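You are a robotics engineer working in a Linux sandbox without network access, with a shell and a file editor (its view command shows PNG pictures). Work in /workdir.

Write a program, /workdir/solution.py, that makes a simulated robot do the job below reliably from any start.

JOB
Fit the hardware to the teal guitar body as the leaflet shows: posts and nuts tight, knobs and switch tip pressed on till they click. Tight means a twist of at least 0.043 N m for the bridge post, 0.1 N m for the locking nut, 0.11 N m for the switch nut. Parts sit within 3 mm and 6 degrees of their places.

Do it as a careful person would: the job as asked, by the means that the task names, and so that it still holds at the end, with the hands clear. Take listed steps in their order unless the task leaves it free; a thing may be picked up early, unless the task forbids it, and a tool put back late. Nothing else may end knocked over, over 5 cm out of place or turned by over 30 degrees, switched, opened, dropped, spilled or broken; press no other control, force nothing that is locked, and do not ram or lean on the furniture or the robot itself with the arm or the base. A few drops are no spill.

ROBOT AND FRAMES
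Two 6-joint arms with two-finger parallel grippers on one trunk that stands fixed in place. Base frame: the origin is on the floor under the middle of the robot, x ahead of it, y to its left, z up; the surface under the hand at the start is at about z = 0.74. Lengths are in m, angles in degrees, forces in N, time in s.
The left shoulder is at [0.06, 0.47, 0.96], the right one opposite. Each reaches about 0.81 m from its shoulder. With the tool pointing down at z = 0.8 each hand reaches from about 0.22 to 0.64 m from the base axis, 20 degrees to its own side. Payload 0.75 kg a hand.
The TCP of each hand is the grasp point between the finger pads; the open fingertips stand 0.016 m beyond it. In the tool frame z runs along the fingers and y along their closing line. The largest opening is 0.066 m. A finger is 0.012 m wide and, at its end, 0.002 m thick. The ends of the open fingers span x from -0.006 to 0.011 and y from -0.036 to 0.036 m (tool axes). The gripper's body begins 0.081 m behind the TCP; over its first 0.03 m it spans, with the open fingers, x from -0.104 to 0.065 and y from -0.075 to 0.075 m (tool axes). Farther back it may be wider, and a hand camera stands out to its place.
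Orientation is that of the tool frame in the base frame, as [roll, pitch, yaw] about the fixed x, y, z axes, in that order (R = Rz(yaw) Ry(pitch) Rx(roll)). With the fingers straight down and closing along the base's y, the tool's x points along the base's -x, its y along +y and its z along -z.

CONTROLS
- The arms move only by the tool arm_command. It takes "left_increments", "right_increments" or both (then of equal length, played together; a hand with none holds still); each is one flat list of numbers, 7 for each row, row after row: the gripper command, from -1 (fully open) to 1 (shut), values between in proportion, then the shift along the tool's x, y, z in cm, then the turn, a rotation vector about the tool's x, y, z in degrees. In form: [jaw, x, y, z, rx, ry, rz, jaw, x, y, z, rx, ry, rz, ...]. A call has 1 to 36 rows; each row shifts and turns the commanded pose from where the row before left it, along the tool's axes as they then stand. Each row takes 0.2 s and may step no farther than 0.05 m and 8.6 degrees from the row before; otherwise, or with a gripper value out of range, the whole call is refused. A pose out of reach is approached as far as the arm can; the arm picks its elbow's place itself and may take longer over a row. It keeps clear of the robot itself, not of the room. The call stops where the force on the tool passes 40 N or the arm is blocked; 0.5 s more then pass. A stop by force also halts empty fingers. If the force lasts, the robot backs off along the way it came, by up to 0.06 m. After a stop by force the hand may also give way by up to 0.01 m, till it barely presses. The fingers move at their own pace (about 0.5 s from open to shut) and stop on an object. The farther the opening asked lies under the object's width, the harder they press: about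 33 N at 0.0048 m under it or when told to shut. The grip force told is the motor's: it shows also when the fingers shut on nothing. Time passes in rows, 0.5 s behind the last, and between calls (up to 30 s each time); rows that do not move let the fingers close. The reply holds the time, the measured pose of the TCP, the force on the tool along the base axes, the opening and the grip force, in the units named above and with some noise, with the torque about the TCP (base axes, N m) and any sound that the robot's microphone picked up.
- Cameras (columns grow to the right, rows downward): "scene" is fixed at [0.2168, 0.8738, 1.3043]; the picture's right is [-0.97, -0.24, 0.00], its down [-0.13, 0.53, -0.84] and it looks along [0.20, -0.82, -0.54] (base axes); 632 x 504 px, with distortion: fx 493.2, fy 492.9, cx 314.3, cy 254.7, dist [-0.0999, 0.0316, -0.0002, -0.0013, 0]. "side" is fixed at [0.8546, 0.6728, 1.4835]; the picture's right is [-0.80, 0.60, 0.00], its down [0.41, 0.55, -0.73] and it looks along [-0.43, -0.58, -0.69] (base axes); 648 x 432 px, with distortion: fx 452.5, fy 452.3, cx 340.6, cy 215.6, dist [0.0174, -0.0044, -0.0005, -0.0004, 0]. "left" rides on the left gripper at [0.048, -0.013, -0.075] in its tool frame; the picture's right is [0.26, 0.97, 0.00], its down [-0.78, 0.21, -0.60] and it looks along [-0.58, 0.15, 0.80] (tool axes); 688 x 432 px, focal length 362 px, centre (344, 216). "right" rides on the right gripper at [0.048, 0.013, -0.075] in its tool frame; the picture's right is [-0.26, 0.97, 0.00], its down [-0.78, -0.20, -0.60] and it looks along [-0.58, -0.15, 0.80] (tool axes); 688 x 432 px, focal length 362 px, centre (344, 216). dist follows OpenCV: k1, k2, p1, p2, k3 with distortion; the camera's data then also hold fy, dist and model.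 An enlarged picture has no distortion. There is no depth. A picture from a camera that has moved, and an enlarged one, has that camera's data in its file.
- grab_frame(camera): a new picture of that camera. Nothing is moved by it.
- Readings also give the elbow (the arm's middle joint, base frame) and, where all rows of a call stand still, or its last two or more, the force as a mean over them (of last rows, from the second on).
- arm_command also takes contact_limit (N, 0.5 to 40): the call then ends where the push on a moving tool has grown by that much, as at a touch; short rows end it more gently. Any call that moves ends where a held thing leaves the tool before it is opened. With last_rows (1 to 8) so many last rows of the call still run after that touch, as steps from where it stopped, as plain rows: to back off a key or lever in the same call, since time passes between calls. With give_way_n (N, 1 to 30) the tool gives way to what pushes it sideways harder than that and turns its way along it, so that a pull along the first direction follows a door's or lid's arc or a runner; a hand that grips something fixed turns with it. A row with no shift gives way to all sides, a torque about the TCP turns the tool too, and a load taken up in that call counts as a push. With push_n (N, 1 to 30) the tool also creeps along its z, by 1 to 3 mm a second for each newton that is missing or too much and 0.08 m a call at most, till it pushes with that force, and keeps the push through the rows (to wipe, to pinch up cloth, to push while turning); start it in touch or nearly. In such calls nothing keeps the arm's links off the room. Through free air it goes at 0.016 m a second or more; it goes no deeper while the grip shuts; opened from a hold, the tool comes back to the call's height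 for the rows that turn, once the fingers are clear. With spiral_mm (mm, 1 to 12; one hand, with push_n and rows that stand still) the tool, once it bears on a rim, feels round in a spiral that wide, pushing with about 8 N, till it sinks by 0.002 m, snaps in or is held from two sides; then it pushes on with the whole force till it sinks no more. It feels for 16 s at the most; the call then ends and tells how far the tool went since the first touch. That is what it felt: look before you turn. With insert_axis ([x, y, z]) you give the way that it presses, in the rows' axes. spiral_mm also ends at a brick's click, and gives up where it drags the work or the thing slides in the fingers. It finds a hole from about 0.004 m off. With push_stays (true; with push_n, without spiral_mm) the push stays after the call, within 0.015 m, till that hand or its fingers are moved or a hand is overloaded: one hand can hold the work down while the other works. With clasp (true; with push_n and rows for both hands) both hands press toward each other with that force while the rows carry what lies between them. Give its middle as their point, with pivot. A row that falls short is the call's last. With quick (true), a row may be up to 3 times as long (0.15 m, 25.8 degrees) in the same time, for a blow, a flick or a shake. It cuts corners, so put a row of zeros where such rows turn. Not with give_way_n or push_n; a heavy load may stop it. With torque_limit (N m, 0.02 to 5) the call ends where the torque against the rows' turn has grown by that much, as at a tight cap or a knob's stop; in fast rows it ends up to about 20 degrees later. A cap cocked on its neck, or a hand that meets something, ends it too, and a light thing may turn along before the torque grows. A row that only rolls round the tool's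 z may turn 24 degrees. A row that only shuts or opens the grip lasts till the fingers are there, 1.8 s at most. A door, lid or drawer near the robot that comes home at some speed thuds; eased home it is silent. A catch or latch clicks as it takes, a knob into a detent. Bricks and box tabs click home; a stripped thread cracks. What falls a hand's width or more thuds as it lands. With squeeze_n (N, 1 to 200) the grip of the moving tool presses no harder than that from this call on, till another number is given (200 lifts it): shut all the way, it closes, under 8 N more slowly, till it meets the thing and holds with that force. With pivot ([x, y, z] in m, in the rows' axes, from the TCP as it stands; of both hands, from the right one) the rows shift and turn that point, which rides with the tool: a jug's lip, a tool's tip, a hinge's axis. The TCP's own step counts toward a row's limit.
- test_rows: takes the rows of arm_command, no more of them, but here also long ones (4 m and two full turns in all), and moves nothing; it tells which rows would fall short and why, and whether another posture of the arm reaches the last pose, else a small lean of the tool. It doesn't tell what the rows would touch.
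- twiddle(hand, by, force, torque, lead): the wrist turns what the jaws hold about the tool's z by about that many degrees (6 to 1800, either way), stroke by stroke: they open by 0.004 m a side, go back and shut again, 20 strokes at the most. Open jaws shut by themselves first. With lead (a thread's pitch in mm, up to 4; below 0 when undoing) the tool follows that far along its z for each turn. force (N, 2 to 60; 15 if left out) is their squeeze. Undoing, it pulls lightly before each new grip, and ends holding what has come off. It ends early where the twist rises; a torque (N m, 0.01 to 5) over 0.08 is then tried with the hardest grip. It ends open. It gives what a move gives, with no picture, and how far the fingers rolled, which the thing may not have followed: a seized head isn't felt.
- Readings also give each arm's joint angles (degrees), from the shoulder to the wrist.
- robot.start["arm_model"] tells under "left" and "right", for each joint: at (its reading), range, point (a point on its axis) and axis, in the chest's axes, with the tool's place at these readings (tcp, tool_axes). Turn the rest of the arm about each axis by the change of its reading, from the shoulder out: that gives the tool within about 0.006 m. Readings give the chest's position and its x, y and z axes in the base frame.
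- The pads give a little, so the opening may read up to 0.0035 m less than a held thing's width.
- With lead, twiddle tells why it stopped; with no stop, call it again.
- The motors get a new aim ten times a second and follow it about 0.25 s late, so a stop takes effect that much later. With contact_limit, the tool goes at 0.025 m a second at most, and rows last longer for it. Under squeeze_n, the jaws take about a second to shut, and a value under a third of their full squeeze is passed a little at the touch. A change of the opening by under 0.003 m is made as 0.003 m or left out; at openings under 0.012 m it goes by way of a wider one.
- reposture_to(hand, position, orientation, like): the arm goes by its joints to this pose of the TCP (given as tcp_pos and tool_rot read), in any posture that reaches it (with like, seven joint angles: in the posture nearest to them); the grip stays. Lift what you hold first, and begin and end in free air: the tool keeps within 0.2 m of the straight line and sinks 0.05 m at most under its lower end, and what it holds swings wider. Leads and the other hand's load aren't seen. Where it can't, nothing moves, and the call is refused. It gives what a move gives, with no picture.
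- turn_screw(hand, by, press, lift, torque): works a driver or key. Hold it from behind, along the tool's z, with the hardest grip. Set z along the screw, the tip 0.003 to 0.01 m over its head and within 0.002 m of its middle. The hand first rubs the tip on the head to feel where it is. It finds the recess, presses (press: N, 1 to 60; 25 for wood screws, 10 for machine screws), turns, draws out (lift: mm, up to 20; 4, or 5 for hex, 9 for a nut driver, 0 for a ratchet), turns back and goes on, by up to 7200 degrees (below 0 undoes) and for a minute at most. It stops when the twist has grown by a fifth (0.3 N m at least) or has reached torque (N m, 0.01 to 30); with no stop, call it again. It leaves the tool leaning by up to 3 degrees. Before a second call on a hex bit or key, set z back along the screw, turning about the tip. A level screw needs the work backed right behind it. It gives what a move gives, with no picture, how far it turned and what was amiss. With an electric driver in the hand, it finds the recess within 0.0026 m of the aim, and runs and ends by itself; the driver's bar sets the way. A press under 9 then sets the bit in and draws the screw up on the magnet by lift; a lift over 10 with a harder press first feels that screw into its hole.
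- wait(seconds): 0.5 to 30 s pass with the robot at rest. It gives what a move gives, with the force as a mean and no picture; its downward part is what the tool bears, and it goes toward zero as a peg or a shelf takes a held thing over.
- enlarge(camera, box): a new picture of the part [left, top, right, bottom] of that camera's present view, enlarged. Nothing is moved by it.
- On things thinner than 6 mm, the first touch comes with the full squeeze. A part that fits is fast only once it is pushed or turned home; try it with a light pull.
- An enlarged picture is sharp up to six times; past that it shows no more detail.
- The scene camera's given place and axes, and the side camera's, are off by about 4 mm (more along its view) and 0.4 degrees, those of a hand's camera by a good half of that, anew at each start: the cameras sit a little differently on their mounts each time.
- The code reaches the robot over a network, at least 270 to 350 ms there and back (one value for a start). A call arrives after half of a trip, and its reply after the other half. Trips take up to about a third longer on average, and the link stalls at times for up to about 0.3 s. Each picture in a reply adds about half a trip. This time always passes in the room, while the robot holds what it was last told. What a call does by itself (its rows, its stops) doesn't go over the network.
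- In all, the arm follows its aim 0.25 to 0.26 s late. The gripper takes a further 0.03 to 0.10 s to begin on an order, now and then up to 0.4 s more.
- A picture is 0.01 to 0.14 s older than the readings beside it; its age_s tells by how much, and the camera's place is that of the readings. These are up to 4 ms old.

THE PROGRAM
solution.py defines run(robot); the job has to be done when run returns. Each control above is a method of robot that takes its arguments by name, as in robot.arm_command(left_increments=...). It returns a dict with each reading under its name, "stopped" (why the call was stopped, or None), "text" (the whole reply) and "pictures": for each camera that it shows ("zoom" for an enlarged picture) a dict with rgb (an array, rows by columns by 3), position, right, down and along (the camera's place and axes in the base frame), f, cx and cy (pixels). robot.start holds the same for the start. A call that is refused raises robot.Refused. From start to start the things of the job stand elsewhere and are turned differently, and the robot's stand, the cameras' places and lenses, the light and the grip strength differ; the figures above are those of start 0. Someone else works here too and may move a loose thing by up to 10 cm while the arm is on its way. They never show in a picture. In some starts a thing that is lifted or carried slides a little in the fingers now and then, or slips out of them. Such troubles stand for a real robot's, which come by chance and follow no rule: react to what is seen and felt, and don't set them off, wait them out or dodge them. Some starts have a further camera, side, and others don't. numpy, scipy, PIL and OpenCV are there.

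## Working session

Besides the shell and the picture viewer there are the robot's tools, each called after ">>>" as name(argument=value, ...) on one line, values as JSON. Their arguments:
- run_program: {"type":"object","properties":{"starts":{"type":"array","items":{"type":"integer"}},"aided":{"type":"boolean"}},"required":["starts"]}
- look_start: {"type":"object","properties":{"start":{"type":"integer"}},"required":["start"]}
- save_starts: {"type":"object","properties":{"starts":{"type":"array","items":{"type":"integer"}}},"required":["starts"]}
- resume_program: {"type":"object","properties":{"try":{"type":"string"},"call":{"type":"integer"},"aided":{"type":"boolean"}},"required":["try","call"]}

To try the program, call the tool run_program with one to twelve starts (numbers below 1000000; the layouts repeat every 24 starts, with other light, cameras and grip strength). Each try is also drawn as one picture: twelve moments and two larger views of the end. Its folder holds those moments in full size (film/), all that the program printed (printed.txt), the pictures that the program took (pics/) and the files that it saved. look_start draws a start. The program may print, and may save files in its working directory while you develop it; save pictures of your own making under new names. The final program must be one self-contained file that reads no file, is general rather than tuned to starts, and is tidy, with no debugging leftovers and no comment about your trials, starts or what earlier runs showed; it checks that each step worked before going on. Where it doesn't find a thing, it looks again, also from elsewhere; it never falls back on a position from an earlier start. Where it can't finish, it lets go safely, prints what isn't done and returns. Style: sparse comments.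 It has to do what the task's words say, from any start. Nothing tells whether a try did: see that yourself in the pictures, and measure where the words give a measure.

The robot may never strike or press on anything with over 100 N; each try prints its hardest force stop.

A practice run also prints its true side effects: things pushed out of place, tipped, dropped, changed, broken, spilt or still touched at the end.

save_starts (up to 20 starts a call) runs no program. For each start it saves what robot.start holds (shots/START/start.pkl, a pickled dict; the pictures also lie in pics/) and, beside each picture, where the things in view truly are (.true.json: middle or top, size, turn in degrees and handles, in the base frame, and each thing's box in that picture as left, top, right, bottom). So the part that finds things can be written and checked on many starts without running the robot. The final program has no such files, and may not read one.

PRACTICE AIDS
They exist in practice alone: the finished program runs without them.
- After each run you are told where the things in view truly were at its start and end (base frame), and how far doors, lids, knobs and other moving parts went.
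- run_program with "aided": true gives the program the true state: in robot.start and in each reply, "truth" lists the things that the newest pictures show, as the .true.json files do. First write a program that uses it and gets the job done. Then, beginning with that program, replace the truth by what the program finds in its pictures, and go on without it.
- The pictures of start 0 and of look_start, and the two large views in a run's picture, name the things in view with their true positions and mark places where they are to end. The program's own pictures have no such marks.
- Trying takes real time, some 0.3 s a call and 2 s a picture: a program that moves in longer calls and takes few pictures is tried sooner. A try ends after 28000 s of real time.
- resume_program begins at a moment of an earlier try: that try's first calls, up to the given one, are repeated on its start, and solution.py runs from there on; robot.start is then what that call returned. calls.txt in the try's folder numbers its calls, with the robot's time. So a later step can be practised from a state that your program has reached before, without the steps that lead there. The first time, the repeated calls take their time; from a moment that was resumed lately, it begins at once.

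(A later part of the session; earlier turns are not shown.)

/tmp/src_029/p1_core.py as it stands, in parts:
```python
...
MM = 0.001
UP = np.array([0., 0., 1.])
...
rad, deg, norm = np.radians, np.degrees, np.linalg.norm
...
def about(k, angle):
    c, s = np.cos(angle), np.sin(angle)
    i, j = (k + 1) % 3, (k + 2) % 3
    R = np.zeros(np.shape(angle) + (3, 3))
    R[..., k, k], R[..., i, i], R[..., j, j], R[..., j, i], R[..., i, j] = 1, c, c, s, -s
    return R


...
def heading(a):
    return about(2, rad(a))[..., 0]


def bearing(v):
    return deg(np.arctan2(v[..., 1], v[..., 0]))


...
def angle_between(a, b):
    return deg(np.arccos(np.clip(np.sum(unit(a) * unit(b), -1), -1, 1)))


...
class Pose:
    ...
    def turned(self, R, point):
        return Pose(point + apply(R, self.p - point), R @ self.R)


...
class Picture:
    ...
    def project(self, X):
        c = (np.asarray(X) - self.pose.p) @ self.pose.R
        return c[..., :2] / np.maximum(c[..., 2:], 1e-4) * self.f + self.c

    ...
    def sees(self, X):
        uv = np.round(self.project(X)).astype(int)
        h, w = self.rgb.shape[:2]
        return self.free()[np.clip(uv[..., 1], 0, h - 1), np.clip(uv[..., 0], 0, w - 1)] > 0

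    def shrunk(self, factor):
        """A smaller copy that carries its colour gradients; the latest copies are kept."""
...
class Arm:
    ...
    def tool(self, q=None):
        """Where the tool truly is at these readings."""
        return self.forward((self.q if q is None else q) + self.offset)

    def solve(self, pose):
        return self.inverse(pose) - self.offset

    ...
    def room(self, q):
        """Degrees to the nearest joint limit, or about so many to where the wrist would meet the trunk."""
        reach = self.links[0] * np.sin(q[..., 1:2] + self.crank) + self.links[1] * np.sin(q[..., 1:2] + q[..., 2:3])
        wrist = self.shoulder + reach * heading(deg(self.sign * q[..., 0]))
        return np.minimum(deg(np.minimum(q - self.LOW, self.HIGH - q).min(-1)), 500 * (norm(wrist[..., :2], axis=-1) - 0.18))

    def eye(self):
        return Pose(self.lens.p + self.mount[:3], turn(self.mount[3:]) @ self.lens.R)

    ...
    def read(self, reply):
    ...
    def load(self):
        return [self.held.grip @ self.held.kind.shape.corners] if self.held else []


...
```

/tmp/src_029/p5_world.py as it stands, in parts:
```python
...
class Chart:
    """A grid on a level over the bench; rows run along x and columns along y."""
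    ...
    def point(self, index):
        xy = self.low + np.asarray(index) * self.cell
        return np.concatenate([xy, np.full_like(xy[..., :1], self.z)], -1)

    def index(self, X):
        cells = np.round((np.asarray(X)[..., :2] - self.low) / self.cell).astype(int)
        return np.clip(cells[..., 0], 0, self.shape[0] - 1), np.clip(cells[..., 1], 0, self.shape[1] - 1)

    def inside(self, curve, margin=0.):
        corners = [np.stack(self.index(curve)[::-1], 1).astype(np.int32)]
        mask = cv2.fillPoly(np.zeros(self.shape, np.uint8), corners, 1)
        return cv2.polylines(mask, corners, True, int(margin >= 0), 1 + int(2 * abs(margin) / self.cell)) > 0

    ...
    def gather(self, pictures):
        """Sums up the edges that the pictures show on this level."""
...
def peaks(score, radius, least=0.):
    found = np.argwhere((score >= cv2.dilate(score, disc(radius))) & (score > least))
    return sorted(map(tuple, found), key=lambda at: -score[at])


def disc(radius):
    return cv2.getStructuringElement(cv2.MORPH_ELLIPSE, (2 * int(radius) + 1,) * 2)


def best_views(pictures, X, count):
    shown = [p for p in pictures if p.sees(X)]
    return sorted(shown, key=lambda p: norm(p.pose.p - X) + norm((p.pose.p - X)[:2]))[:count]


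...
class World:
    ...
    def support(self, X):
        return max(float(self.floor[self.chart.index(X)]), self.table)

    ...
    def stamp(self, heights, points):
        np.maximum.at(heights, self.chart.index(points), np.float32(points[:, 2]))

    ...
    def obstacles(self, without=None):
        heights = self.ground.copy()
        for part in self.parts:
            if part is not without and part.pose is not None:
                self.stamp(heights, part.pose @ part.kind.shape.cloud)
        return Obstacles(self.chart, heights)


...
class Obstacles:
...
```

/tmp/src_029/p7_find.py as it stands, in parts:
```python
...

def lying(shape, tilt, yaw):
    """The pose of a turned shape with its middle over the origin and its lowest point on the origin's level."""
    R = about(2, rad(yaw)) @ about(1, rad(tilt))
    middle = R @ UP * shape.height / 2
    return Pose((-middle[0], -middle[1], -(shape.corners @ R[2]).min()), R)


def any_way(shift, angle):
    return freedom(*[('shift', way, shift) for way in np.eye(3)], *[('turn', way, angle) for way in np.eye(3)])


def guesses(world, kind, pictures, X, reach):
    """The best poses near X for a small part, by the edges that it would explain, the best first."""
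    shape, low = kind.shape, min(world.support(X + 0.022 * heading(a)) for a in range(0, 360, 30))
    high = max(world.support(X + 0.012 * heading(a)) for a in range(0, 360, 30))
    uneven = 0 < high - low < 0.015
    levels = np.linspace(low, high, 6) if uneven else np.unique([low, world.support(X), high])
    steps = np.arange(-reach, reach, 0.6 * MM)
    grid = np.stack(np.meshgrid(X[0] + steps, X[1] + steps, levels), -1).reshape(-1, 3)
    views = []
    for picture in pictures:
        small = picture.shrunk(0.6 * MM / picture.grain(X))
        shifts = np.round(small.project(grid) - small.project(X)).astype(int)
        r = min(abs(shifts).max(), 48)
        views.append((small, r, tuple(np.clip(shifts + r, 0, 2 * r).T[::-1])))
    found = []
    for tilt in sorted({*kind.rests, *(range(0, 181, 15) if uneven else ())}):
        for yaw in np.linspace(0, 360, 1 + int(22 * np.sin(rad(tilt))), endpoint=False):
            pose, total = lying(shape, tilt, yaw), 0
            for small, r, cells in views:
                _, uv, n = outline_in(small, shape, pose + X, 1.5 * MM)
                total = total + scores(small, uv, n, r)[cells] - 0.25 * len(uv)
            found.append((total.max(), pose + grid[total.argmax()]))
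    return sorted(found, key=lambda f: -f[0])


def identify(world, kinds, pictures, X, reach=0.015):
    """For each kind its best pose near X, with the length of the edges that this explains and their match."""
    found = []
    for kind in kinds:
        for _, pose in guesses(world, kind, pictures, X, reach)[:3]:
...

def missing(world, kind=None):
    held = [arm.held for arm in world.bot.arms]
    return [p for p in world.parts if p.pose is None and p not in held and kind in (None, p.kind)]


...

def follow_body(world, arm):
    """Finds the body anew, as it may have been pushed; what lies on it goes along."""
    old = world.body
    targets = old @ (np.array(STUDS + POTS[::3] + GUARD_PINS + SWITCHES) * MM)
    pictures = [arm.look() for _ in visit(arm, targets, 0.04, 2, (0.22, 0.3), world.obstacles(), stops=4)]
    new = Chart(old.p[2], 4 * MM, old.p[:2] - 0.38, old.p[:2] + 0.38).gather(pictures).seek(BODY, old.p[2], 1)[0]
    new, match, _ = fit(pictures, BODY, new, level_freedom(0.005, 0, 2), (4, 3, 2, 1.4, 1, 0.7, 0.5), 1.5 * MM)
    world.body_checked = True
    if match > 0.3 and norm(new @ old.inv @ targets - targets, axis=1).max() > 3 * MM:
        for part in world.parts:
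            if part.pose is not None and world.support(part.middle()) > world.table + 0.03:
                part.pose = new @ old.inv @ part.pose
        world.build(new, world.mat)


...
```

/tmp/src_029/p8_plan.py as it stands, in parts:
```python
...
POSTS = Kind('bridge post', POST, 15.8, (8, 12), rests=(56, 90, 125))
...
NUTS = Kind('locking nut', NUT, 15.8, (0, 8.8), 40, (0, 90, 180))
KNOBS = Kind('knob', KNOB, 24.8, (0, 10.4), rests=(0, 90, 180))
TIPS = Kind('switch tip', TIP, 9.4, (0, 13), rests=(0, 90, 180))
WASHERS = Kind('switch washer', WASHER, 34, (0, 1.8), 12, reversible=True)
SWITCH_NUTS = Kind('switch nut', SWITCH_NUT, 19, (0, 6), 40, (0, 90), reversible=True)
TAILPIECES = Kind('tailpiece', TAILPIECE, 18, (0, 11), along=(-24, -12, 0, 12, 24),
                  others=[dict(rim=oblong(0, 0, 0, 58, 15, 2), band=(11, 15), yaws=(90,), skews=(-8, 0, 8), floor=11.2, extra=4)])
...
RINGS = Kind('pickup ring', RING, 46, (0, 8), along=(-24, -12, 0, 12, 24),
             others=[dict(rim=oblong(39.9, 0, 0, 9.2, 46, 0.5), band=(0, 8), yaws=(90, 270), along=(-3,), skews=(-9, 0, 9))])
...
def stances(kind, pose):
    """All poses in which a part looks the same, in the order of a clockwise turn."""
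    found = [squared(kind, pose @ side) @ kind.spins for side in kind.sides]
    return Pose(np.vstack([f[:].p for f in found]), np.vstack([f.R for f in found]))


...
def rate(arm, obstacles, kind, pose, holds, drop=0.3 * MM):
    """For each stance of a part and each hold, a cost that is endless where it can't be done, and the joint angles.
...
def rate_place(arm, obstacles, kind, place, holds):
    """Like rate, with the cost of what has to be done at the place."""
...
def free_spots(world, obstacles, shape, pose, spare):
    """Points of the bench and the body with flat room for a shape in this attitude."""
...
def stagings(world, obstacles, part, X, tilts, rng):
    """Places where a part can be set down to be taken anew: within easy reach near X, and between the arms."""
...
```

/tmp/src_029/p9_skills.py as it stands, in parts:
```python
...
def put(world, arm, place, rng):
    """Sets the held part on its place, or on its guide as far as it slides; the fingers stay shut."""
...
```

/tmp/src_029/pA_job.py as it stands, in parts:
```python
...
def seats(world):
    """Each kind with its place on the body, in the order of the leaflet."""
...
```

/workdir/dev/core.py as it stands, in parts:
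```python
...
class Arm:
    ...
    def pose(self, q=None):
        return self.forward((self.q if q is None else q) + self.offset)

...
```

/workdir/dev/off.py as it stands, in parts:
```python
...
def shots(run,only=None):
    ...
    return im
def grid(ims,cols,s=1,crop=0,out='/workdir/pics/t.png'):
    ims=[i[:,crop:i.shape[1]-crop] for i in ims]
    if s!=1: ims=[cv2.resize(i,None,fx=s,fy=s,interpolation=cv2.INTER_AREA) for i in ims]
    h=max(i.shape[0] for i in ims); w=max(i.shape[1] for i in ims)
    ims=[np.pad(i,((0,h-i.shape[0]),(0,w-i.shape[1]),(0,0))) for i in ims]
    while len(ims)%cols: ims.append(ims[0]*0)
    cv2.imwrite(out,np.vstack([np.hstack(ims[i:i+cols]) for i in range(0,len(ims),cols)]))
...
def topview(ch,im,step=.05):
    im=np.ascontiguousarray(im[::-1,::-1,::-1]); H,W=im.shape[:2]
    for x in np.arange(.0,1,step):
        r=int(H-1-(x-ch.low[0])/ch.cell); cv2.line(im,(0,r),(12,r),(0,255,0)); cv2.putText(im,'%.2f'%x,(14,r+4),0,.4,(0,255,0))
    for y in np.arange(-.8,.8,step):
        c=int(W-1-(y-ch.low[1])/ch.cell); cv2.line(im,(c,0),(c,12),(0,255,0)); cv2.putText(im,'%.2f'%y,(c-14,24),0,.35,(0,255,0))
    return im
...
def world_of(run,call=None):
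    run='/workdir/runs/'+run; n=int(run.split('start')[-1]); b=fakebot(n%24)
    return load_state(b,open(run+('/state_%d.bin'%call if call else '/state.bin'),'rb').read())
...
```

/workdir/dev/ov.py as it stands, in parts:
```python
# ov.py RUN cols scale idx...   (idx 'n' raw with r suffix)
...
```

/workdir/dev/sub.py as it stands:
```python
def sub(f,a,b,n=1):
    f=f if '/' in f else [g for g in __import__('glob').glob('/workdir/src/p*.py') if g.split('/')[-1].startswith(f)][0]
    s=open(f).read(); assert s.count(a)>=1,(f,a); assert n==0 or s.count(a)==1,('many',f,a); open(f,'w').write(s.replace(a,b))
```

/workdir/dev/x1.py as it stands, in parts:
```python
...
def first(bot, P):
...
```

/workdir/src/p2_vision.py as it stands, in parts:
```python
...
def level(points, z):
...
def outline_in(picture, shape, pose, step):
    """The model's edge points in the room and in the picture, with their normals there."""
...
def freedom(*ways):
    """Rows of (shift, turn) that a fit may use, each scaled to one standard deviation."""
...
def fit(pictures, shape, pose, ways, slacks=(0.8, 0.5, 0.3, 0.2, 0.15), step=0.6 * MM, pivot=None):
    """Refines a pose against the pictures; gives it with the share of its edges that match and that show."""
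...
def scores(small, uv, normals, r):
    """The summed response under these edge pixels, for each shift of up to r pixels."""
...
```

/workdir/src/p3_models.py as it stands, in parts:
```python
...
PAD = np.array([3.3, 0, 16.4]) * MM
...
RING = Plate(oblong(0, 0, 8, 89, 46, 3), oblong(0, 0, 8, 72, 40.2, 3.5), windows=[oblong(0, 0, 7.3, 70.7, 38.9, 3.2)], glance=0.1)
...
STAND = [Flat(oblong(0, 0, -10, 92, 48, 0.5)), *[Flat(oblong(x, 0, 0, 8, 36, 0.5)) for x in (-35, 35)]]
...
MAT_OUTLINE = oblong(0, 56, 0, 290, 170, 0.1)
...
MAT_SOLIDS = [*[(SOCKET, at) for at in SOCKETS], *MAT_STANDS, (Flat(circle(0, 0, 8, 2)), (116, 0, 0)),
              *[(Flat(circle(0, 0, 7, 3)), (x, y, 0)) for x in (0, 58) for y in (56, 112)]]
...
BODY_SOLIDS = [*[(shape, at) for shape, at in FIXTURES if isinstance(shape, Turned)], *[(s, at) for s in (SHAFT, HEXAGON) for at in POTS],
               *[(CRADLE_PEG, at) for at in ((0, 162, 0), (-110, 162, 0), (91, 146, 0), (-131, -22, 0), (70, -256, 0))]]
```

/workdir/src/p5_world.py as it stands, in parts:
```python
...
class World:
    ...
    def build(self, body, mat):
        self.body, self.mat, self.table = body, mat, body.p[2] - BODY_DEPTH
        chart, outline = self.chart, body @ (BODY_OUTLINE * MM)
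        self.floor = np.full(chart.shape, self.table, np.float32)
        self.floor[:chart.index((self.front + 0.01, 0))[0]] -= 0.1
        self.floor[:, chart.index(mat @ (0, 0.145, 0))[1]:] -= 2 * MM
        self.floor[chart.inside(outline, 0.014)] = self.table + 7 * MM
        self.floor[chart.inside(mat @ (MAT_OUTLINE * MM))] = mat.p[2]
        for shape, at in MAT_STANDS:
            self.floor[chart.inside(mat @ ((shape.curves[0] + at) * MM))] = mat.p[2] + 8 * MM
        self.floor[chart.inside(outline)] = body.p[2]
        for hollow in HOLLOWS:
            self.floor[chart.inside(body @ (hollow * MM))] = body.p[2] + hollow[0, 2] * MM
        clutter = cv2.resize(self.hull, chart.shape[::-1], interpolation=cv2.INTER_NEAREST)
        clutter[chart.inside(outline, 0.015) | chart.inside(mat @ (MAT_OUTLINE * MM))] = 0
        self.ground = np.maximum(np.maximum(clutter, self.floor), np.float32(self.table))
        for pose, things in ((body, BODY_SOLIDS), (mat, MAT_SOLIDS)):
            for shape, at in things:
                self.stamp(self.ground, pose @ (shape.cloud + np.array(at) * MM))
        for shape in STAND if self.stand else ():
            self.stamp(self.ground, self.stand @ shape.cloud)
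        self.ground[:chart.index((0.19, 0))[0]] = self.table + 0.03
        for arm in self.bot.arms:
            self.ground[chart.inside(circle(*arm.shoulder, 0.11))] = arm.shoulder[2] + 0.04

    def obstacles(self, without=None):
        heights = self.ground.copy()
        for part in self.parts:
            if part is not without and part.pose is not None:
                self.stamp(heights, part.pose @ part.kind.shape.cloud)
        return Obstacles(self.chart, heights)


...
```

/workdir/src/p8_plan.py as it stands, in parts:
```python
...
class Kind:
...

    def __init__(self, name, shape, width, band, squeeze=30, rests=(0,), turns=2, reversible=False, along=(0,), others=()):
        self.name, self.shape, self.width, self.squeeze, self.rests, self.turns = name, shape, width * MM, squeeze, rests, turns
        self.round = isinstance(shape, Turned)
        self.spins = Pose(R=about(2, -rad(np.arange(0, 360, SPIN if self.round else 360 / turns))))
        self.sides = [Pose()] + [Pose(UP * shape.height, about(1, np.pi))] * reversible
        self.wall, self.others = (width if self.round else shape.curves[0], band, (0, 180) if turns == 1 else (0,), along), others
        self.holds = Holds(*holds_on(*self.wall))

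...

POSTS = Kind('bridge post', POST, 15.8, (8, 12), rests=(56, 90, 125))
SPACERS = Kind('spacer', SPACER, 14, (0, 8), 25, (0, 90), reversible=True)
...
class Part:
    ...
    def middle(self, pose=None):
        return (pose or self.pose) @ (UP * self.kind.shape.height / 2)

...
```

```bash
cd /workdir; cat > /tmp/p.py <<'E'
exec(open('/workdir/dev/off.py').read())
w=world_of('029_start36',958); kind,seat=list(seats(w))[10]; print(kind.name,seat.pose.p,w.body.p,bearing(w.body.R[:,0]))
ob=w.obstacles(); H=kind.holds
for arm in w.bot.arms:
    print(arm.side,'d',norm((seat.pose.p-arm.shoulder)[:2]),'bearing',bearing(seat.pose.p-arm.shoulder))
    tools=stances(kind,seat.pose)[:,None]@H.hands; q=arm.solve(tools); lean=angle_between(tools.axis,-UP)
    m=np.array([arm.room(q)-3,deg(q[...,2])-32,54-lean,100-deg(abs(q[...,3]))]); best=np.argsort(-m.min(0).ravel())[:2000:150]
    for b in best:
        i=np.unravel_index(b,lean.shape); print('  ',m[(slice(None),*i)],deg(q[i]),'lean %.0f'%lean[i],H.hands[i[1]]@PAD/MM)
    for s in (0,1,2,3,4,6):
        H.slack=np.full(len(H.costs),s); c=rate_place(arm,ob,kind,seat,H); print('   slack',s,np.isfinite(c).sum(),c.min())
    H.slack=0*H.slack
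for p in w.parts:
    if p.kind is RINGS: print(p.pose.p,bearing(p.pose.R[:,0]))
E
OMP_NUM_THREADS=1 python /tmp/p.py
```

```text
pickup ring [0.49 0.03 0.79] [0.49 0.08 0.79] 0.19161495747034768
left d 0.6143979735813632 bearing -45.40228397037723
   [19.78 37.48 24.   70.24] [  55.18   47.72   69.48  -29.76   50.34 -107.24] lean 30 [25.    0.    5.73]
   [14.39 29.96 16.5  62.2 ] [ 52.38  53.11  61.96 -37.8   48.7   74.76] lean 38 [25.22  0.    2.41]
   [19.   42.95  9.   45.64] [ 57.67  48.5   74.95 -54.36  46.3   94.73] lean 45 [-12.35   0.     4.35]
   [-14.06 -21.06   9.    65.66] [ 37.08  80.21  10.94  34.34 123.29  44.75] lean 45 [-24.57   0.     3.43]
   [-14.06 -21.06  24.    76.35] [ 38.73  77.35  10.94  23.65 114.63  42.07] lean 30 [-12.4    0.     3.31]
   [-14.06 -21.06  46.5   91.59] [  42.23   74.41   10.94    8.41  100.46 -138.42] lean 8 [-12.26   0.     5.98]
   [-14.06 -21.06  39.    86.71] [  39.96   75.46   10.94   13.29  105.2  -139.75] lean 15 [-23.17   0.     0.91]
   slack 0 96 0.3397580796121954
   slack 1 123 0.318924766147077
   slack 2 134 0.2980914228796362
   slack 3 153 0.2772580796121954
   slack 4 172 0.2564247363447546
   slack 6 213 0.21475810941451776
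right d 0.662279324806968 bearing 49.35558600674661
   [ 9.09 23.68  9.   47.97] [ 63.78  58.41  55.68 -52.03  55.13 -89.05] lean 45 [25.41  0.    5.41]
   [ 0.58  7.51  9.   52.28] [ 59.07  66.92  39.51 -47.72  56.89 -99.55] lean 45 [-28.6   0.   -0.6]
   [-13.41 -20.41  46.5   95.77] [  48.12   75.04   11.59    4.23   98.92 -130.53] lean 8 [ 0.6   0.   -0.56]
   [-13.41 -20.41  16.5   73.63] [  43.68   78.57   11.59   26.37  116.69 -128.94] lean 38 [27.96  0.   -1.16]
   [-13.41 -20.41  24.    79.54] [ 43.78  77.19  11.59  20.46 112.97  49.22] lean 30 [-11.75   0.     4.43]
   [-13.41 -20.41  24.    80.01] [ 42.7   77.68  11.59  19.99 112.91  47.93] lean 30 [ 8.75  0.   -1.63]
   [-13.41 -20.41  39.    90.59] [  45.06   75.5    11.59    9.41  103.99 -132.6 ] lean 15 [-23.17   0.     0.91]
   slack 0 0 inf
   slack 1 3 1.5790016414696222
   slack 2 4 1.5581682982021814
   slack 3 9 1.4865367448150901
   slack 4 12 1.4657034313499717
   slack 6 38 1.2972072410481552
[ 0.36 -0.48  0.74] 163.3751440890139
[ 0.57 -0.29  0.74] 61.20509231659091
```

```bash
cd /workdir; cat > /tmp/p.py <<'E'
exec(open('/workdir/dev/off.py').read())
w=world_of('029_start36',958); kind,seat=list(seats(w))[10]; part=[p for p in w.parts if p.kind is RINGS][0]
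ob=w.obstacles(part); H=kind.holds; rng=np.random.default_rng(0); print('front',w.front)
for pl in stagings(w,ob,part,part.pose.p,[0],rng):
    print(pl.pose.p/MM,round(bearing(pl.pose.R[:,0])),[np.isfinite(rate_place(a,ob,kind,pl,H)).sum() for a in w.bot.arms])
print('takes',[np.isfinite(rate(a,ob,kind,part.pose,H,MM)[0]).sum() for a in w.bot.arms])
h=np.clip((ob.close-.735)/.09,0,1); im=cv2.applyColorMap(np.uint8(h*255),cv2.COLORMAP_TURBO)
for yaw in np.arange(0,180,22.5):
    for X in free_spots(w,ob,RING,Pose(R=about(2,rad(yaw))),.008): im[w.chart.index(X)]=255
cv2.imwrite('/workdir/pics/t.png',topview(w.chart,im[:,:,::-1])[:,200:1500])
E
OMP_NUM_THREADS=1 python /tmp/p.py
```

```text
front 0.30400000000000005
[ 472.   -348.    740.04] 0 [np.int64(0), np.int64(390)]
[ 368.   -180.    740.04] 0 [np.int64(0), np.int64(305)]
[ 484.   -400.    740.04] 23 [np.int64(0), np.int64(308)]
[ 372.   -192.    740.04] 23 [np.int64(0), np.int64(261)]
[ 472.   -348.    740.04] 45 [np.int64(0), np.int64(615)]
[584.    68.   789.04] 45 [np.int64(0), np.int64(0)]
[ 472.   -348.    740.04] 68 [np.int64(0), np.int64(698)]
[576.    52.   789.04] 68 [np.int64(0), np.int64(1)]
[ 472.   -348.    740.04] 90 [np.int64(0), np.int64(688)]
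[580.    84.   789.04] 90 [np.int64(7), np.int64(0)]
[ 484.   -400.    740.04] 112 [np.int64(0), np.int64(455)]
[ 360.   -192.    740.04] 112 [np.int64(0), np.int64(528)]
[ 484.   -400.    740.04] 135 [np.int64(0), np.int64(447)]
[ 372.   -184.    740.04] 135 [np.int64(0), np.int64(395)]
[ 476.   -360.    740.04] 158 [np.int64(0), np.int64(690)]
[ 372.   -180.    740.04] 158 [np.int64(0), np.int64(379)]
takes [np.int64(0), np.int64(0)]
```

View /workdir/pics/t.png

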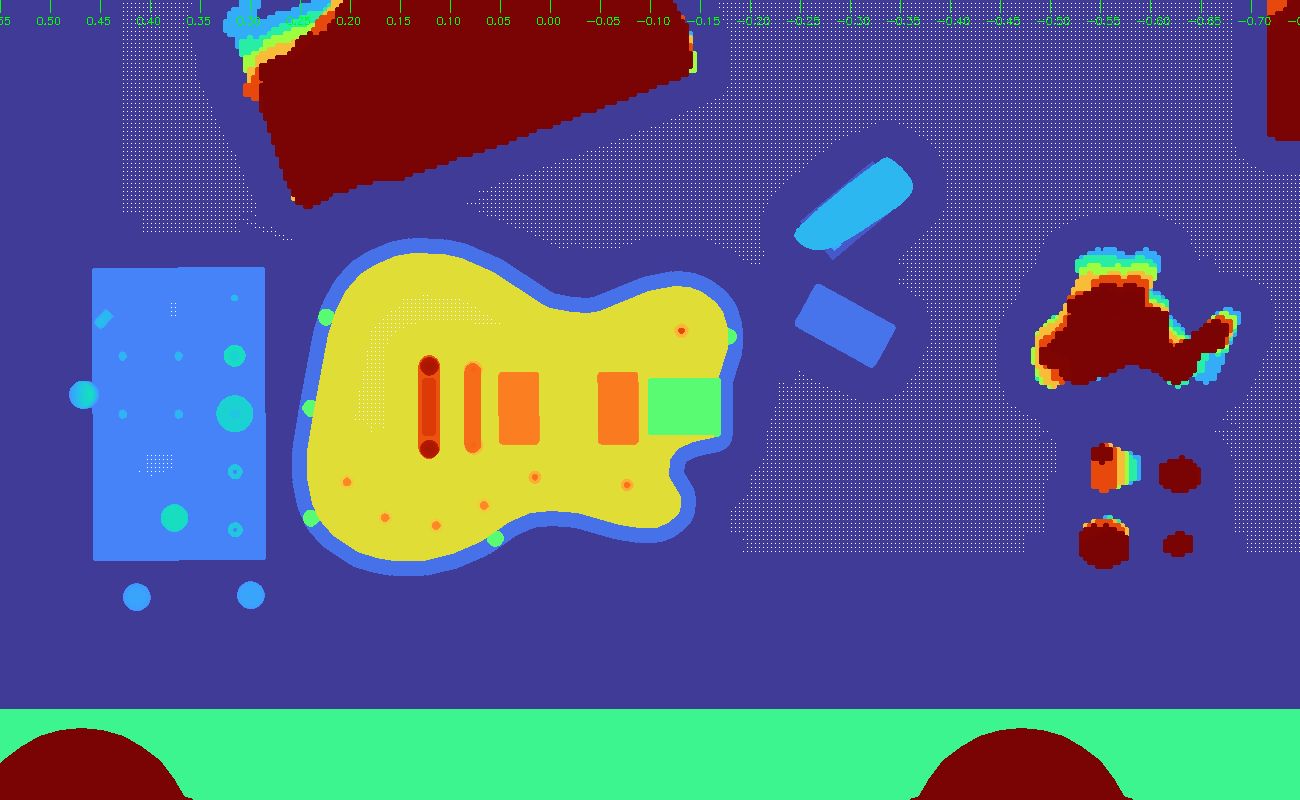

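```bash
cd /workdir; cat > /tmp/e.py <<'E'
exec(open('/workdir/dev/sub.py').read())
sub('p5',"""    \"\"\"What stands on the bench, as maps of heights: floor holds what things can lie on, ground all that stays put.\"\"\"""",
"""    \"\"\"What stands on the bench, as maps of heights: floor is what things can lie on, known adds the fixtures, ground the clutter.\"\"\"""")
sub('p5',"""        clutter = cv2.resize(self.hull, chart.shape[::-1], interpolation=cv2.INTER_NEAREST)
        clutter[chart.inside(outline, 0.015) | chart.inside(mat @ (MAT_OUTLINE * MM))] = 0
        self.ground = np.maximum(np.maximum(clutter, self.floor), np.float32(self.table))
        for pose, things in ((body, BODY_SOLIDS), (mat, MAT_SOLIDS)):
            for shape, at in things:
                self.stamp(self.ground, pose @ (shape.cloud + np.array(at) * MM))
        for shape in STAND if self.stand else ():
            self.stamp(self.ground, self.stand @ shape.cloud)
""","""        self.known = np.maximum(self.floor, np.float32(self.table))
        for pose, things in ((body, BODY_SOLIDS), (mat, MAT_SOLIDS)):
            for shape, at in things:
                self.stamp(self.known, pose @ (shape.cloud + np.array(at) * MM))
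        for shape in STAND if self.stand else ():
            self.stamp(self.known, self.stand @ shape.cloud)
        clutter = cv2.resize(self.hull, chart.shape[::-1], interpolation=cv2.INTER_NEAREST)
        clutter[chart.inside(outline, 0.015) | chart.inside(mat @ (MAT_OUTLINE * MM))] = 0
        self.ground = np.maximum(clutter, self.known)
""")
sub('p5',"""    def obstacles(self, without=None):
        heights = self.ground.copy()
        for part in self.parts:
            if part is not without and part.pose is not None:
                self.stamp(heights, part.pose @ part.kind.shape.cloud)
        return Obstacles(self.chart, heights)
""","""    def with_parts(self, heights, without=None):
        heights = heights.copy()
        for part in self.parts:
            if part is not without and part.pose is not None:
                self.stamp(heights, part.pose @ part.kind.shape.cloud)
        return heights

    def obstacles(self, without=None):
        return Obstacles(self.chart, self.with_parts(self.ground, without))

    def admits(self, shape, pose):
        \"\"\"Whether a thing could lie so: neither inside something known nor in the air.\"\"\"
        X, heights = pose @ shape.cloud, self.with_parts(self.known)
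        at = self.chart.index(X)
        sunk, afloat = X[:, 2] < heights[at] - 2 * MM, X[:, 2] > cv2.dilate(heights, disc(3))[at] + 7 * MM
        return sunk.mean() < 0.45 and not afloat.all()
""")
s=open('/workdir/src/p7_find.py').read()
a=s.index('def lying('); b=s.index('def follow_body(')
new='''def lying(shape, tilt, yaw):
    """The pose of a turned shape with its middle over the origin and its lowest point on the origin's level."""
    R = about(2, rad(yaw)) @ about(1, rad(tilt))
    middle = R @ UP * shape.height / 2
    return Pose((-middle[0], -middle[1], -(shape.corners @ R[2]).min()), R)


def any_way(shift, angle):
    return freedom(*[('shift', way, shift) for way in np.eye(3)], *[('turn', way, angle) for way in np.eye(3)])


def yaws_at(tilt, step):
    return np.linspace(0, 360, 1 + int(360 / step * np.sin(rad(tilt))), endpoint=False)


def attitudes(kind, grain):
    """All the ways in which a part may be turned, a few grains apart at its edges."""
    step = deg(2.2 * grain / kind.shape.radius)
    if kind.round:
        step, most = min(1.5 * step, 22.5), 180 / len(kind.sides)
        angles = [(yaw, tilt, 0) for tilt in np.linspace(0, most, 1 + round(most / step)) for yaw in yaws_at(tilt, step)]
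    else:
        angles = itertools.product(np.arange(0, 360 / kind.turns, step), np.arange(-6, 7, 1.5) * step, (0, -18, 18, -40, 40, -65, 65, -90, 90, 180))
    return Rotation.from_euler('ZYX', list(angles), degrees=True).as_matrix()


def edge_volume(world, pictures, chart):
    """Levels over a chart, and for eight directions how much of an edge the pictures agree on there that nothing known explains."""
    cells, heights = world.chart.index(chart.point(np.dstack(np.indices(chart.shape)))), world.with_parts(world.known)
    high, low = cv2.dilate(heights, disc(1 + chart.cell / MM))[cells], cv2.erode(heights, disc(3))[cells]
    plain = (high - low < 1.2 * MM) & (high < world.floor[cells] + MM)
    levels, layers = np.arange(low.min(), high.max() + 0.025, 1.5 * chart.cell), []
    for chart.z in levels:
        a, b, c = cv2.split(chart.gather(pictures).tensor)
        across = np.array([a * x * x + 2 * b * x * y + c * y * y for x, y, _ in heading(np.arange(8) * 22.5).tolist()])
        edges = np.maximum(3 * across - 2 * (a + c), 0)
        edges = (edges - cv2.blur(edges.mean(0), (9, 9))) * (plain | (chart.z > high + chart.cell))
        layers.append(np.int16(100 * edges - 5 - 30 * (chart.z < low - 2 * chart.cell)))
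    return levels, np.stack(layers, 1)


def rummage(world, kind, pictures, X, reach):
    """Likely poses of a part within reach of X, however it may lie, from wide pictures; the best first."""
    shape, cell = kind.shape, max(kind.shape.radius / 16, MM)
    chart = Chart(0, cell, X[:2] - reach - shape.radius, X[:2] + reach + shape.radius)
    levels, volume = edge_volume(world, pictures, chart)
    pad, turns = int(norm(shape.corners - kind.middle, axis=1).max() / cell) + 2, attitudes(kind, cell)
    best, which = np.zeros((2, *volume.shape[1:]), np.int16)
    volume = np.pad(volume, [(0, 0)] + [(pad, pad)] * 3, constant_values=-10)
    windows = np.lib.stride_tricks.sliding_window_view(volume, best.shape, (1, 2, 3))
    for i, R in enumerate(turns):
        points, tangents = shape.edges(R[2] * 0.25, 3 * cell)
        points, tangents, total = (points - kind.middle) @ R.T, tangents @ R.T, np.zeros_like(best)
        taps = np.c_[np.round(-bearing(tangents) / 22.5) % 8, np.round(points / cell / (1, 1, 1.5))[:, [2, 0, 1]] + pad]
        for tap in taps[abs(tangents[:, 2]) < 0.8].astype(int):
            total += windows[tuple(tap)]
        which[total > best] = i
        np.maximum(best, total, out=best)
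    for x, y in peaks(np.float32(best.max(0)), max(8 * MM, shape.radius / 2) / cell):
        z = best[:, x, y].argmax()
        R = turns[which[z, x, y]]
        yield Pose((*chart.point((x, y))[:2], levels[z]) - R @ kind.middle, R)


def guesses(shape, poses, pictures, X, reach, heights):
    """The poses, each at the place within reach of X and at one of the heights where it explains most edges; the best first."""
    grain, views, found = max(0.6 * MM, shape.radius / 42), [], []
    steps = np.arange(-reach, reach, grain)
    grid = np.stack(np.meshgrid(X[0] + steps, X[1] + steps, heights), -1).reshape(-1, 3)
    for picture in pictures:
        small = picture.shrunk(grain / picture.grain(X))
        shifts = np.round(small.project(grid) - small.project(X)).astype(int)
        r = min(abs(shifts).max(), 48)
        views.append((small, r, tuple(np.clip(shifts + r, 0, 2 * r).T[::-1])))
    for pose in poses:
        total = 0
        for small, r, cells in views:
            _, uv, n = outline_in(small, shape, pose + X, 2.5 * grain)
            total = total + scores(small, uv, n, r)[cells] - 0.25 * len(uv)
        found.append((total.max(), pose + grid[total.argmax()]))
    return [pose for _, pose in sorted(found, key=lambda f: -f[0])]


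def appraise(kind, pictures, pose):
    """Fits a pose to close-ups; gives its merit, which is about the length of edges in mm that it explains beyond chance, and itself."""
    slacks, step, chance = ((0.9, 0.6, 0.4, 0.3), MM, 0.4) if kind.round else ((2, 1.4, 1, 0.7, 0.5, 0.35), 1.5 * MM, 0.3)
    pose, match, _ = fit(pictures, kind.shape, pose, any_way(2 * MM, 10), slacks, step, pose @ kind.middle)
    return (match - chance) * np.mean([p.sees(outline_in(p, kind.shape, pose, MM)[0]).sum() for p in pictures]), pose


def best_of(kind, pictures, poses):
    found = [appraise(kind, pictures, pose) for pose in poses]
    found.append(appraise(kind, pictures, max(found, key=lambda f: f[0])[1] @ kind.over))
    return sorted(found, key=lambda f: -f[0])


def identify(world, kind, pictures, X):
    """Merits and poses of a small part that rests on the bench near X."""
    low = min(world.support(X + 0.022 * heading(a)) for a in range(0, 360, 30))
    high = max(world.support(X + 0.012 * heading(a)) for a in range(0, 360, 30))
    uneven = 0 < high - low < 0.015
    levels = np.linspace(low, high, 6) if uneven else np.unique([low, world.support(X), high])
    poses = [lying(kind.shape, tilt, yaw) for tilt in {*kind.rests, *range(0, 181 * uneven, 15)} for yaw in yaws_at(tilt, 16)]
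    return best_of(kind, pictures, guesses(kind.shape, poses, pictures, X, 0.015, levels)[:3])


def scrutinise(kind, pictures, pose):
    """Merits and poses of a part that lies near a pose, however it may be turned."""
    X, turns = pose @ kind.middle, attitudes(kind, 0.8 * MM) if kind.round else None
    if not kind.round:
        angles = itertools.product(np.add.outer(range(0, 360, 180 * kind.turns), (-4, 0, 4)).ravel(), (-7, 0, 7), range(0, 360, 18))
        turns = pose.R @ Rotation.from_euler('ZYX', list(angles), degrees=True).as_matrix()
    poses = [Pose(-R @ kind.middle, R) for R in turns]
    return best_of(kind, pictures, [pose] + guesses(kind.shape, poses, pictures, X, 0.014, X[2] + np.arange(-9, 10, 1.5) * MM)[:5])
'''
open('/workdir/src/p7_find.py','w').write(s[:a]+new+'\n\n'+s[s.index('def missing('):])
sub('p8',"along=(0,), others=()):","along=(0,), others=(), waist=None):")
sub('p8',"""        self.sides = [Pose()] + [Pose(UP * shape.height, about(1, np.pi))] * reversible
""","""        self.middle, self.over = UP * shape.height / 2, Pose(UP * (2 * waist * MM if waist else shape.height), about(int(self.round), np.pi))
        self.sides = [Pose()] + [self.over] * reversible
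""")
sub('p8',"rests=(56, 90, 125))","rests=(56, 90, 125), waist=10)")
sub('p8',"return (pose or self.pose) @ (UP * self.kind.shape.height / 2)","return (pose or self.pose) @ self.kind.middle")
E
python /tmp/e.py; cat > /tmp/v.py <<'E'
exec(open('/workdir/dev/off.py').read())
CASES=[('029_start30',696,TAILPIECES,(713,750),(0.438,-0.239,0.750)),('029_start44',600,TAILPIECES,(692,720),(0.475,0.029,0.799)),
 ('029_start26',1210,WASHERS,(1222,1262),(0.406,0.038,0.796)),('029_start25',1318,SWITCH_NUTS,(1375,1412),(.573,-.1245,.800)),('029_start29',1631,KNOBS,(1631,1720),(0.335,0.413,0.753))]
def case(i):
    run,call,kind,cs,X=CASES[i]; w=world_of(run,call); X=np.array(X)
    P=[p for p in shots('/workdir/runs/'+run,['search']) if cs[0]<=p.call<=cs[1]]
    if kind is not KNOBS: [p for p in w.parts if p.kind is kind][0].pose=None
    else: [p for p in w.parts if p.kind is kind and not p.fitted][0].pose=None
    return w,kind,P,X
def tell(kind,pose,X): return '%s tilt %.0f yaw %.0f'%((pose@kind.middle-X)/MM,angle_between(pose.axis,UP),bearing(pose.axis if kind.round else pose.R[:,0]))
if __name__=='__main__':
  for i in map(int,sys.argv[1:]):
    w,kind,P,X=case(i); print(CASES[i][0],kind.name,len(P),sum(p.sees(X) for p in P))
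    P=[p for p in P if norm(p.pose.p-X)<.45]; t=time.time()
    out=list(itertools.islice(rummage(w,kind,P,X+(.02,-.02,0),.11),4)); print('  %.1fs'%(time.time()-t))
    C=[p for p in shots('/workdir/runs/'+CASES[i][0],['examine','confirm']) if p.call>CASES[i][3][0]]
    for pose in out:
        mid=pose@kind.middle; V=[p for p in C if abs(p.project(mid)-(344,216)).max()<130][:3]; close=len(V)
        if close<2: V=best_views(P,mid,5)
        t=time.time(); F=scrutinise(kind,V,pose)
        print('  ',tell(kind,pose,X),'close',close,'%.1fs'%(time.time()-t),*['| %.0f %s %s'%(m,tell(kind,q,X),w.admits(kind.shape,q)) for m,q in F[:2]])
E
OMP_NUM_THREADS=1 python /tmp/v.py 0 1 2 3 4
```

```text
029_start30 tailpiece 8 4
  8.5s
   [-127.72   -1.11    8.39] tilt 66 yaw 87 close 0 3.2s | -6 [-135.93   12.05   -2.82] tilt 83 yaw 90 True | -16 [-136.79   12.42   -3.12] tilt 82 yaw 90 True
   [148.93  99.49  64.98] tilt 66 yaw 118 close 0 0.8s | 26 [150.07  95.45  65.53] tilt 36 yaw 111 True | -34 [153.44  98.97  59.08] tilt 29 yaw 111 True
   [10.6   2.04 -1.04] tilt 0 yaw 173 close 1 3.3s | 126 [11.64  4.09  1.22] tilt 27 yaw 173 True | 125 [11.59  4.12  1.09] tilt 27 yaw 173 True
   [-127.72   93.21    8.39] tilt 66 yaw 95 close 0 3.4s | 31 [-135.23   81.1    -1.67] tilt 76 yaw 90 True | -11 [-128.9   102.46    0.18] tilt 110 yaw 92 True
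029_start44 tailpiece 6 6
  9.5s
   [-1.97 -4.25  7.  ] tilt 65 yaw 158 close 0 3.4s | 71 [-0.55 -5.04 -0.67] tilt 115 yaw 158 True | 61 [ 0.31 -3.01 -1.71] tilt 98 yaw 158 True
   [139.49 -63.98   2.28] tilt 65 yaw 63 close 0 3.4s | -62 [147.52 -50.98  -7.3 ] tilt 22 yaw 67 True | -66 [147.26 -51.7   -5.95] tilt 160 yaw 69 True
   [155.21  -7.39   2.28] tilt 66 yaw 87 close 0 0.7s | 5 [144.91 -20.41  11.84] tilt 142 yaw 94 True | -4 [145.17 -13.63  12.24] tilt 141 yaw 93 True
   [-127.72 -161.44    7.  ] tilt 59 yaw 95 close 0 0.6s | 19 [-121.95 -164.73   -0.12] tilt 111 yaw 93 False | 11 [-115.14 -158.01   13.4 ] tilt 113 yaw 98 True
029_start26 switch washer 7 4
  22.1s
   [-7.12  1.75  0.3 ] tilt 22 yaw 120 close 3 1.1s | 140 [-6.94  2.1   0.3 ] tilt 19 yaw 120 True | 139 [-6.93  2.11  0.3 ] tilt 19 yaw 120 True
   [-18.81   7.06  19.43] tilt 11 yaw -120 close 3 1.1s | 11 [-7.71  2.72  4.94] tilt 151 yaw -38 True | -14 [-8.28  3.11  7.33] tilt 30 yaw 141 True
   [  20.5  -105.56   22.61] tilt 79 yaw 0 close 1 4.0s | -30 [  30.55 -108.38   15.13] tilt 128 yaw -177 True | -38 [  30.64 -108.58   15.1 ] tilt 53 yaw 2 True
   [ 20.5  -76.88  25.8 ] tilt 79 yaw 0 close 0 4.2s | -55 [ 20.09 -77.27  25.93] tilt 77 yaw -0 True | -61 [ 13.22 -90.51  17.18] tilt 44 yaw -1 True
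029_start25 switch nut 6 6
  11.8s
   [-6.5  -5.5   2.08] tilt 0 yaw 0 close 3 0.5s | 53 [-6.41 -6.18  2.89] tilt 1 yaw 96 True | 49 [-6.42 -6.09  2.65] tilt 1 yaw 140 True
   [-91.5   40.5   17.08] tilt 90 yaw 95 close 3 0.5s | 14 [-82.27  39.31  15.09] tilt 93 yaw 93 True | 12 [-91.03  39.8   16.91] tilt 95 yaw 92 True
   [-59.5   39.5    9.58] tilt 90 yaw 95 close 3 0.4s | 14 [-59.95  38.91   9.42] tilt 97 yaw 90 True | 0 [-72.81  42.64  17.8 ] tilt 74 yaw -87 True
   [-92.5   78.5   15.58] tilt 90 yaw -95 close 3 0.5s | -19 [-90.5   84.68   6.49] tilt 93 yaw -90 True | -24 [-90.11  84.72   6.32] tilt 88 yaw 90 True
029_start29 knob 36 4
  12.1s
   [ 6.6  -4.4  -1.34] tilt 30 yaw 90 close 3 1.4s | 70 [ 6.88 -5.02 -0.11] tilt 34 yaw 92 True | 69 [ 6.89 -5.04 -0.1 ] tilt 34 yaw 92 True
   [-42.4    6.6    7.66] tilt 90 yaw 0 close 3 1.3s | -33 [-35.93  -2.85  -2.19] tilt 72 yaw -178 True | -34 [-34.79  -7.44   0.75] tilt 109 yaw -1 True
   [-23.4   -0.4    3.16] tilt 90 yaw -90 close 3 1.4s | -3 [-21.81 -11.12  -4.62] tilt 114 yaw -1 True | -13 [-22.04 -11.13  -4.93] tilt 66 yaw 179 True
   [-42.4  -29.4    6.16] tilt 90 yaw 0 close 0 0.5s | 32 [-43.65 -21.42  13.71] tilt 83 yaw -1 False | 19 [-43.75 -21.79  14.21] tilt 101 yaw 177 False
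```

```bash
cd /workdir; cat > /tmp/f.py <<'E'
exec(open('/workdir/dev/ov.py').read().split("if __name__")[0])
K={'POST':POSTS,'NUT':NUTS,'KNOB':KNOBS,'TIP':TIPS}
for run in sorted(glob.glob('runs/029_start*')):
    S=pickle.load(open(run+'/shots.pkl','rb')); out=[]
    for i,s in enumerate(S):
        if s['name'] not in('check_load',) or not s['fits'] or s['fits'][0][0] not in K: continue
        p=Picture(cv2.imread(glob.glob('%s/s%03d_*'%(run,i))[0])[:,:,::-1].copy(),s['f'],s['c'],Pose(s['p'],s['R'])); p.fingers=s['fingers']; p.tool=Pose(*s['tool'])
        f=max(s['fits'],key=lambda f:f[3]); kind=K[f[0]]; pose=Pose(f[1],f[2])
        (x,y,z),pivot=p.tool.R.T,p.tool@(PAD-UP*3*MM)
        ways = freedom(('shift', x, 2 * MM), ('shift', y, 0.3 * MM ), ('shift', z, 1.5 * MM),('turn', x, 0.8 ), ('turn', y, 4), ('turn', z, 0.4 ))
        m=[fit([p],kind.shape,q,ways,(1,.7,.5,.3,.2),pivot=pivot)[1] for q in (pose,pose@kind.over)]
        out.append('%s%d %.2f/%.2f'%(f[0][0],i,*m))
    print(run[5:],' '.join(out))
E
OMP_NUM_THREADS=1 python /tmp/f.py; python dev/ov.py 029_start32 4 .5 0 1 2 3 4 5 6 7
```

```text
029_start24 P1 0.60/0.33 P2 0.63/0.45 P5 0.53/0.40 P7 0.84/0.49 P10 0.43/0.61 P11 0.46/0.65 P20 0.83/0.47 P21 0.81/0.42 P24 0.77/0.49 P26 0.82/0.50
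029_start25 P1 0.61/0.48 P2 0.65/0.49 P5 0.72/0.41 P7 0.81/0.49 P10 0.55/0.61 P11 0.58/0.68 P20 0.69/0.50 P21 0.69/0.48 P24 0.80/0.51 P26 0.82/0.51 N49 0.69/0.13 N51 0.72/0.43 N54 0.70/0.17 N61 0.75/0.22
029_start26 P1 0.84/0.46 P2 0.83/0.51 P5 0.83/0.44 P7 0.83/0.47 P55 0.78/0.48 P56 0.83/0.46 P65 0.81/0.51 P67 0.90/0.51 N90 0.63/0.20 N97 0.77/0.44 N100 0.64/0.37 N102 0.76/0.43
029_start27 P1 0.66/0.37 P2 0.66/0.32 P5 0.78/0.42 P7 0.84/0.48 P10 0.76/0.47 P11 0.79/0.47 P20 0.77/0.42 P22 0.86/0.56 N45 0.77/0.10 N47 0.82/0.13 N50 0.75/0.17 N57 0.75/0.36 K118 0.69/0.47 K120 0.69/0.44 K123 0.60/0.25 K125 0.65/0.31 K128 0.57/0.35 K130 0.74/0.48 K133 0.72/0.20 K135 0.74/0.48 T138 0.82/0.39 T139 0.83/0.46 T142 0.78/0.27 T144 0.74/0.15
029_start29 P1 0.80/0.50 P2 0.68/0.44 P5 0.73/0.42 P7 0.77/0.46 P9 0.77/0.46 P12 0.67/0.41 P13 0.75/0.46 P16 0.76/0.44 P18 0.85/0.55 N63 0.71/0.27 N64 0.79/0.28 N67 0.67/0.14 N69 0.73/0.17 N72 0.79/0.21 N73 0.80/0.20 N76 0.66/0.11 N83 0.79/0.37 K141 0.78/0.45 K143 0.74/0.46 K146 0.76/0.49 K148 0.73/0.48 K151 0.66/0.38 K153 0.76/0.46
029_start30 P1 0.59/0.40 P2 0.65/0.44 P11 0.76/0.42 P13 0.80/0.45 P16 0.80/0.46 P17 0.76/0.47 P20 0.76/0.44 P22 0.87/0.56
029_start32 P1 0.31/0.57 P2 0.40/0.42 P5 0.50/0.65 P7 0.48/0.71 P9 0.51/0.70 P11 0.49/0.72 P13 0.50/0.73 P15 0.49/0.72 P17 0.51/0.71 P19 0.53/0.71 P21 0.54/0.71 P23 0.54/0.68 P25 0.54/0.69 P27 0.51/0.69 P29 0.54/0.67
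029_start36 P1 0.66/0.50 P2 0.68/0.50 P11 0.82/0.48 P13 0.79/0.47 P23 0.68/0.50 P24 0.64/0.49 P27 0.75/0.42 P29 0.85/0.51 P31 0.84/0.49 N54 0.77/0.48 N56 0.74/0.15 N59 0.78/0.45 N61 0.68/0.36
029_start44 P1 0.68/0.43 P2 0.82/0.41 P5 0.80/0.43 P7 0.78/0.48 P10 0.49/0.38 P11 0.70/0.45 P14 0.82/0.47 P16 0.90/0.55
```

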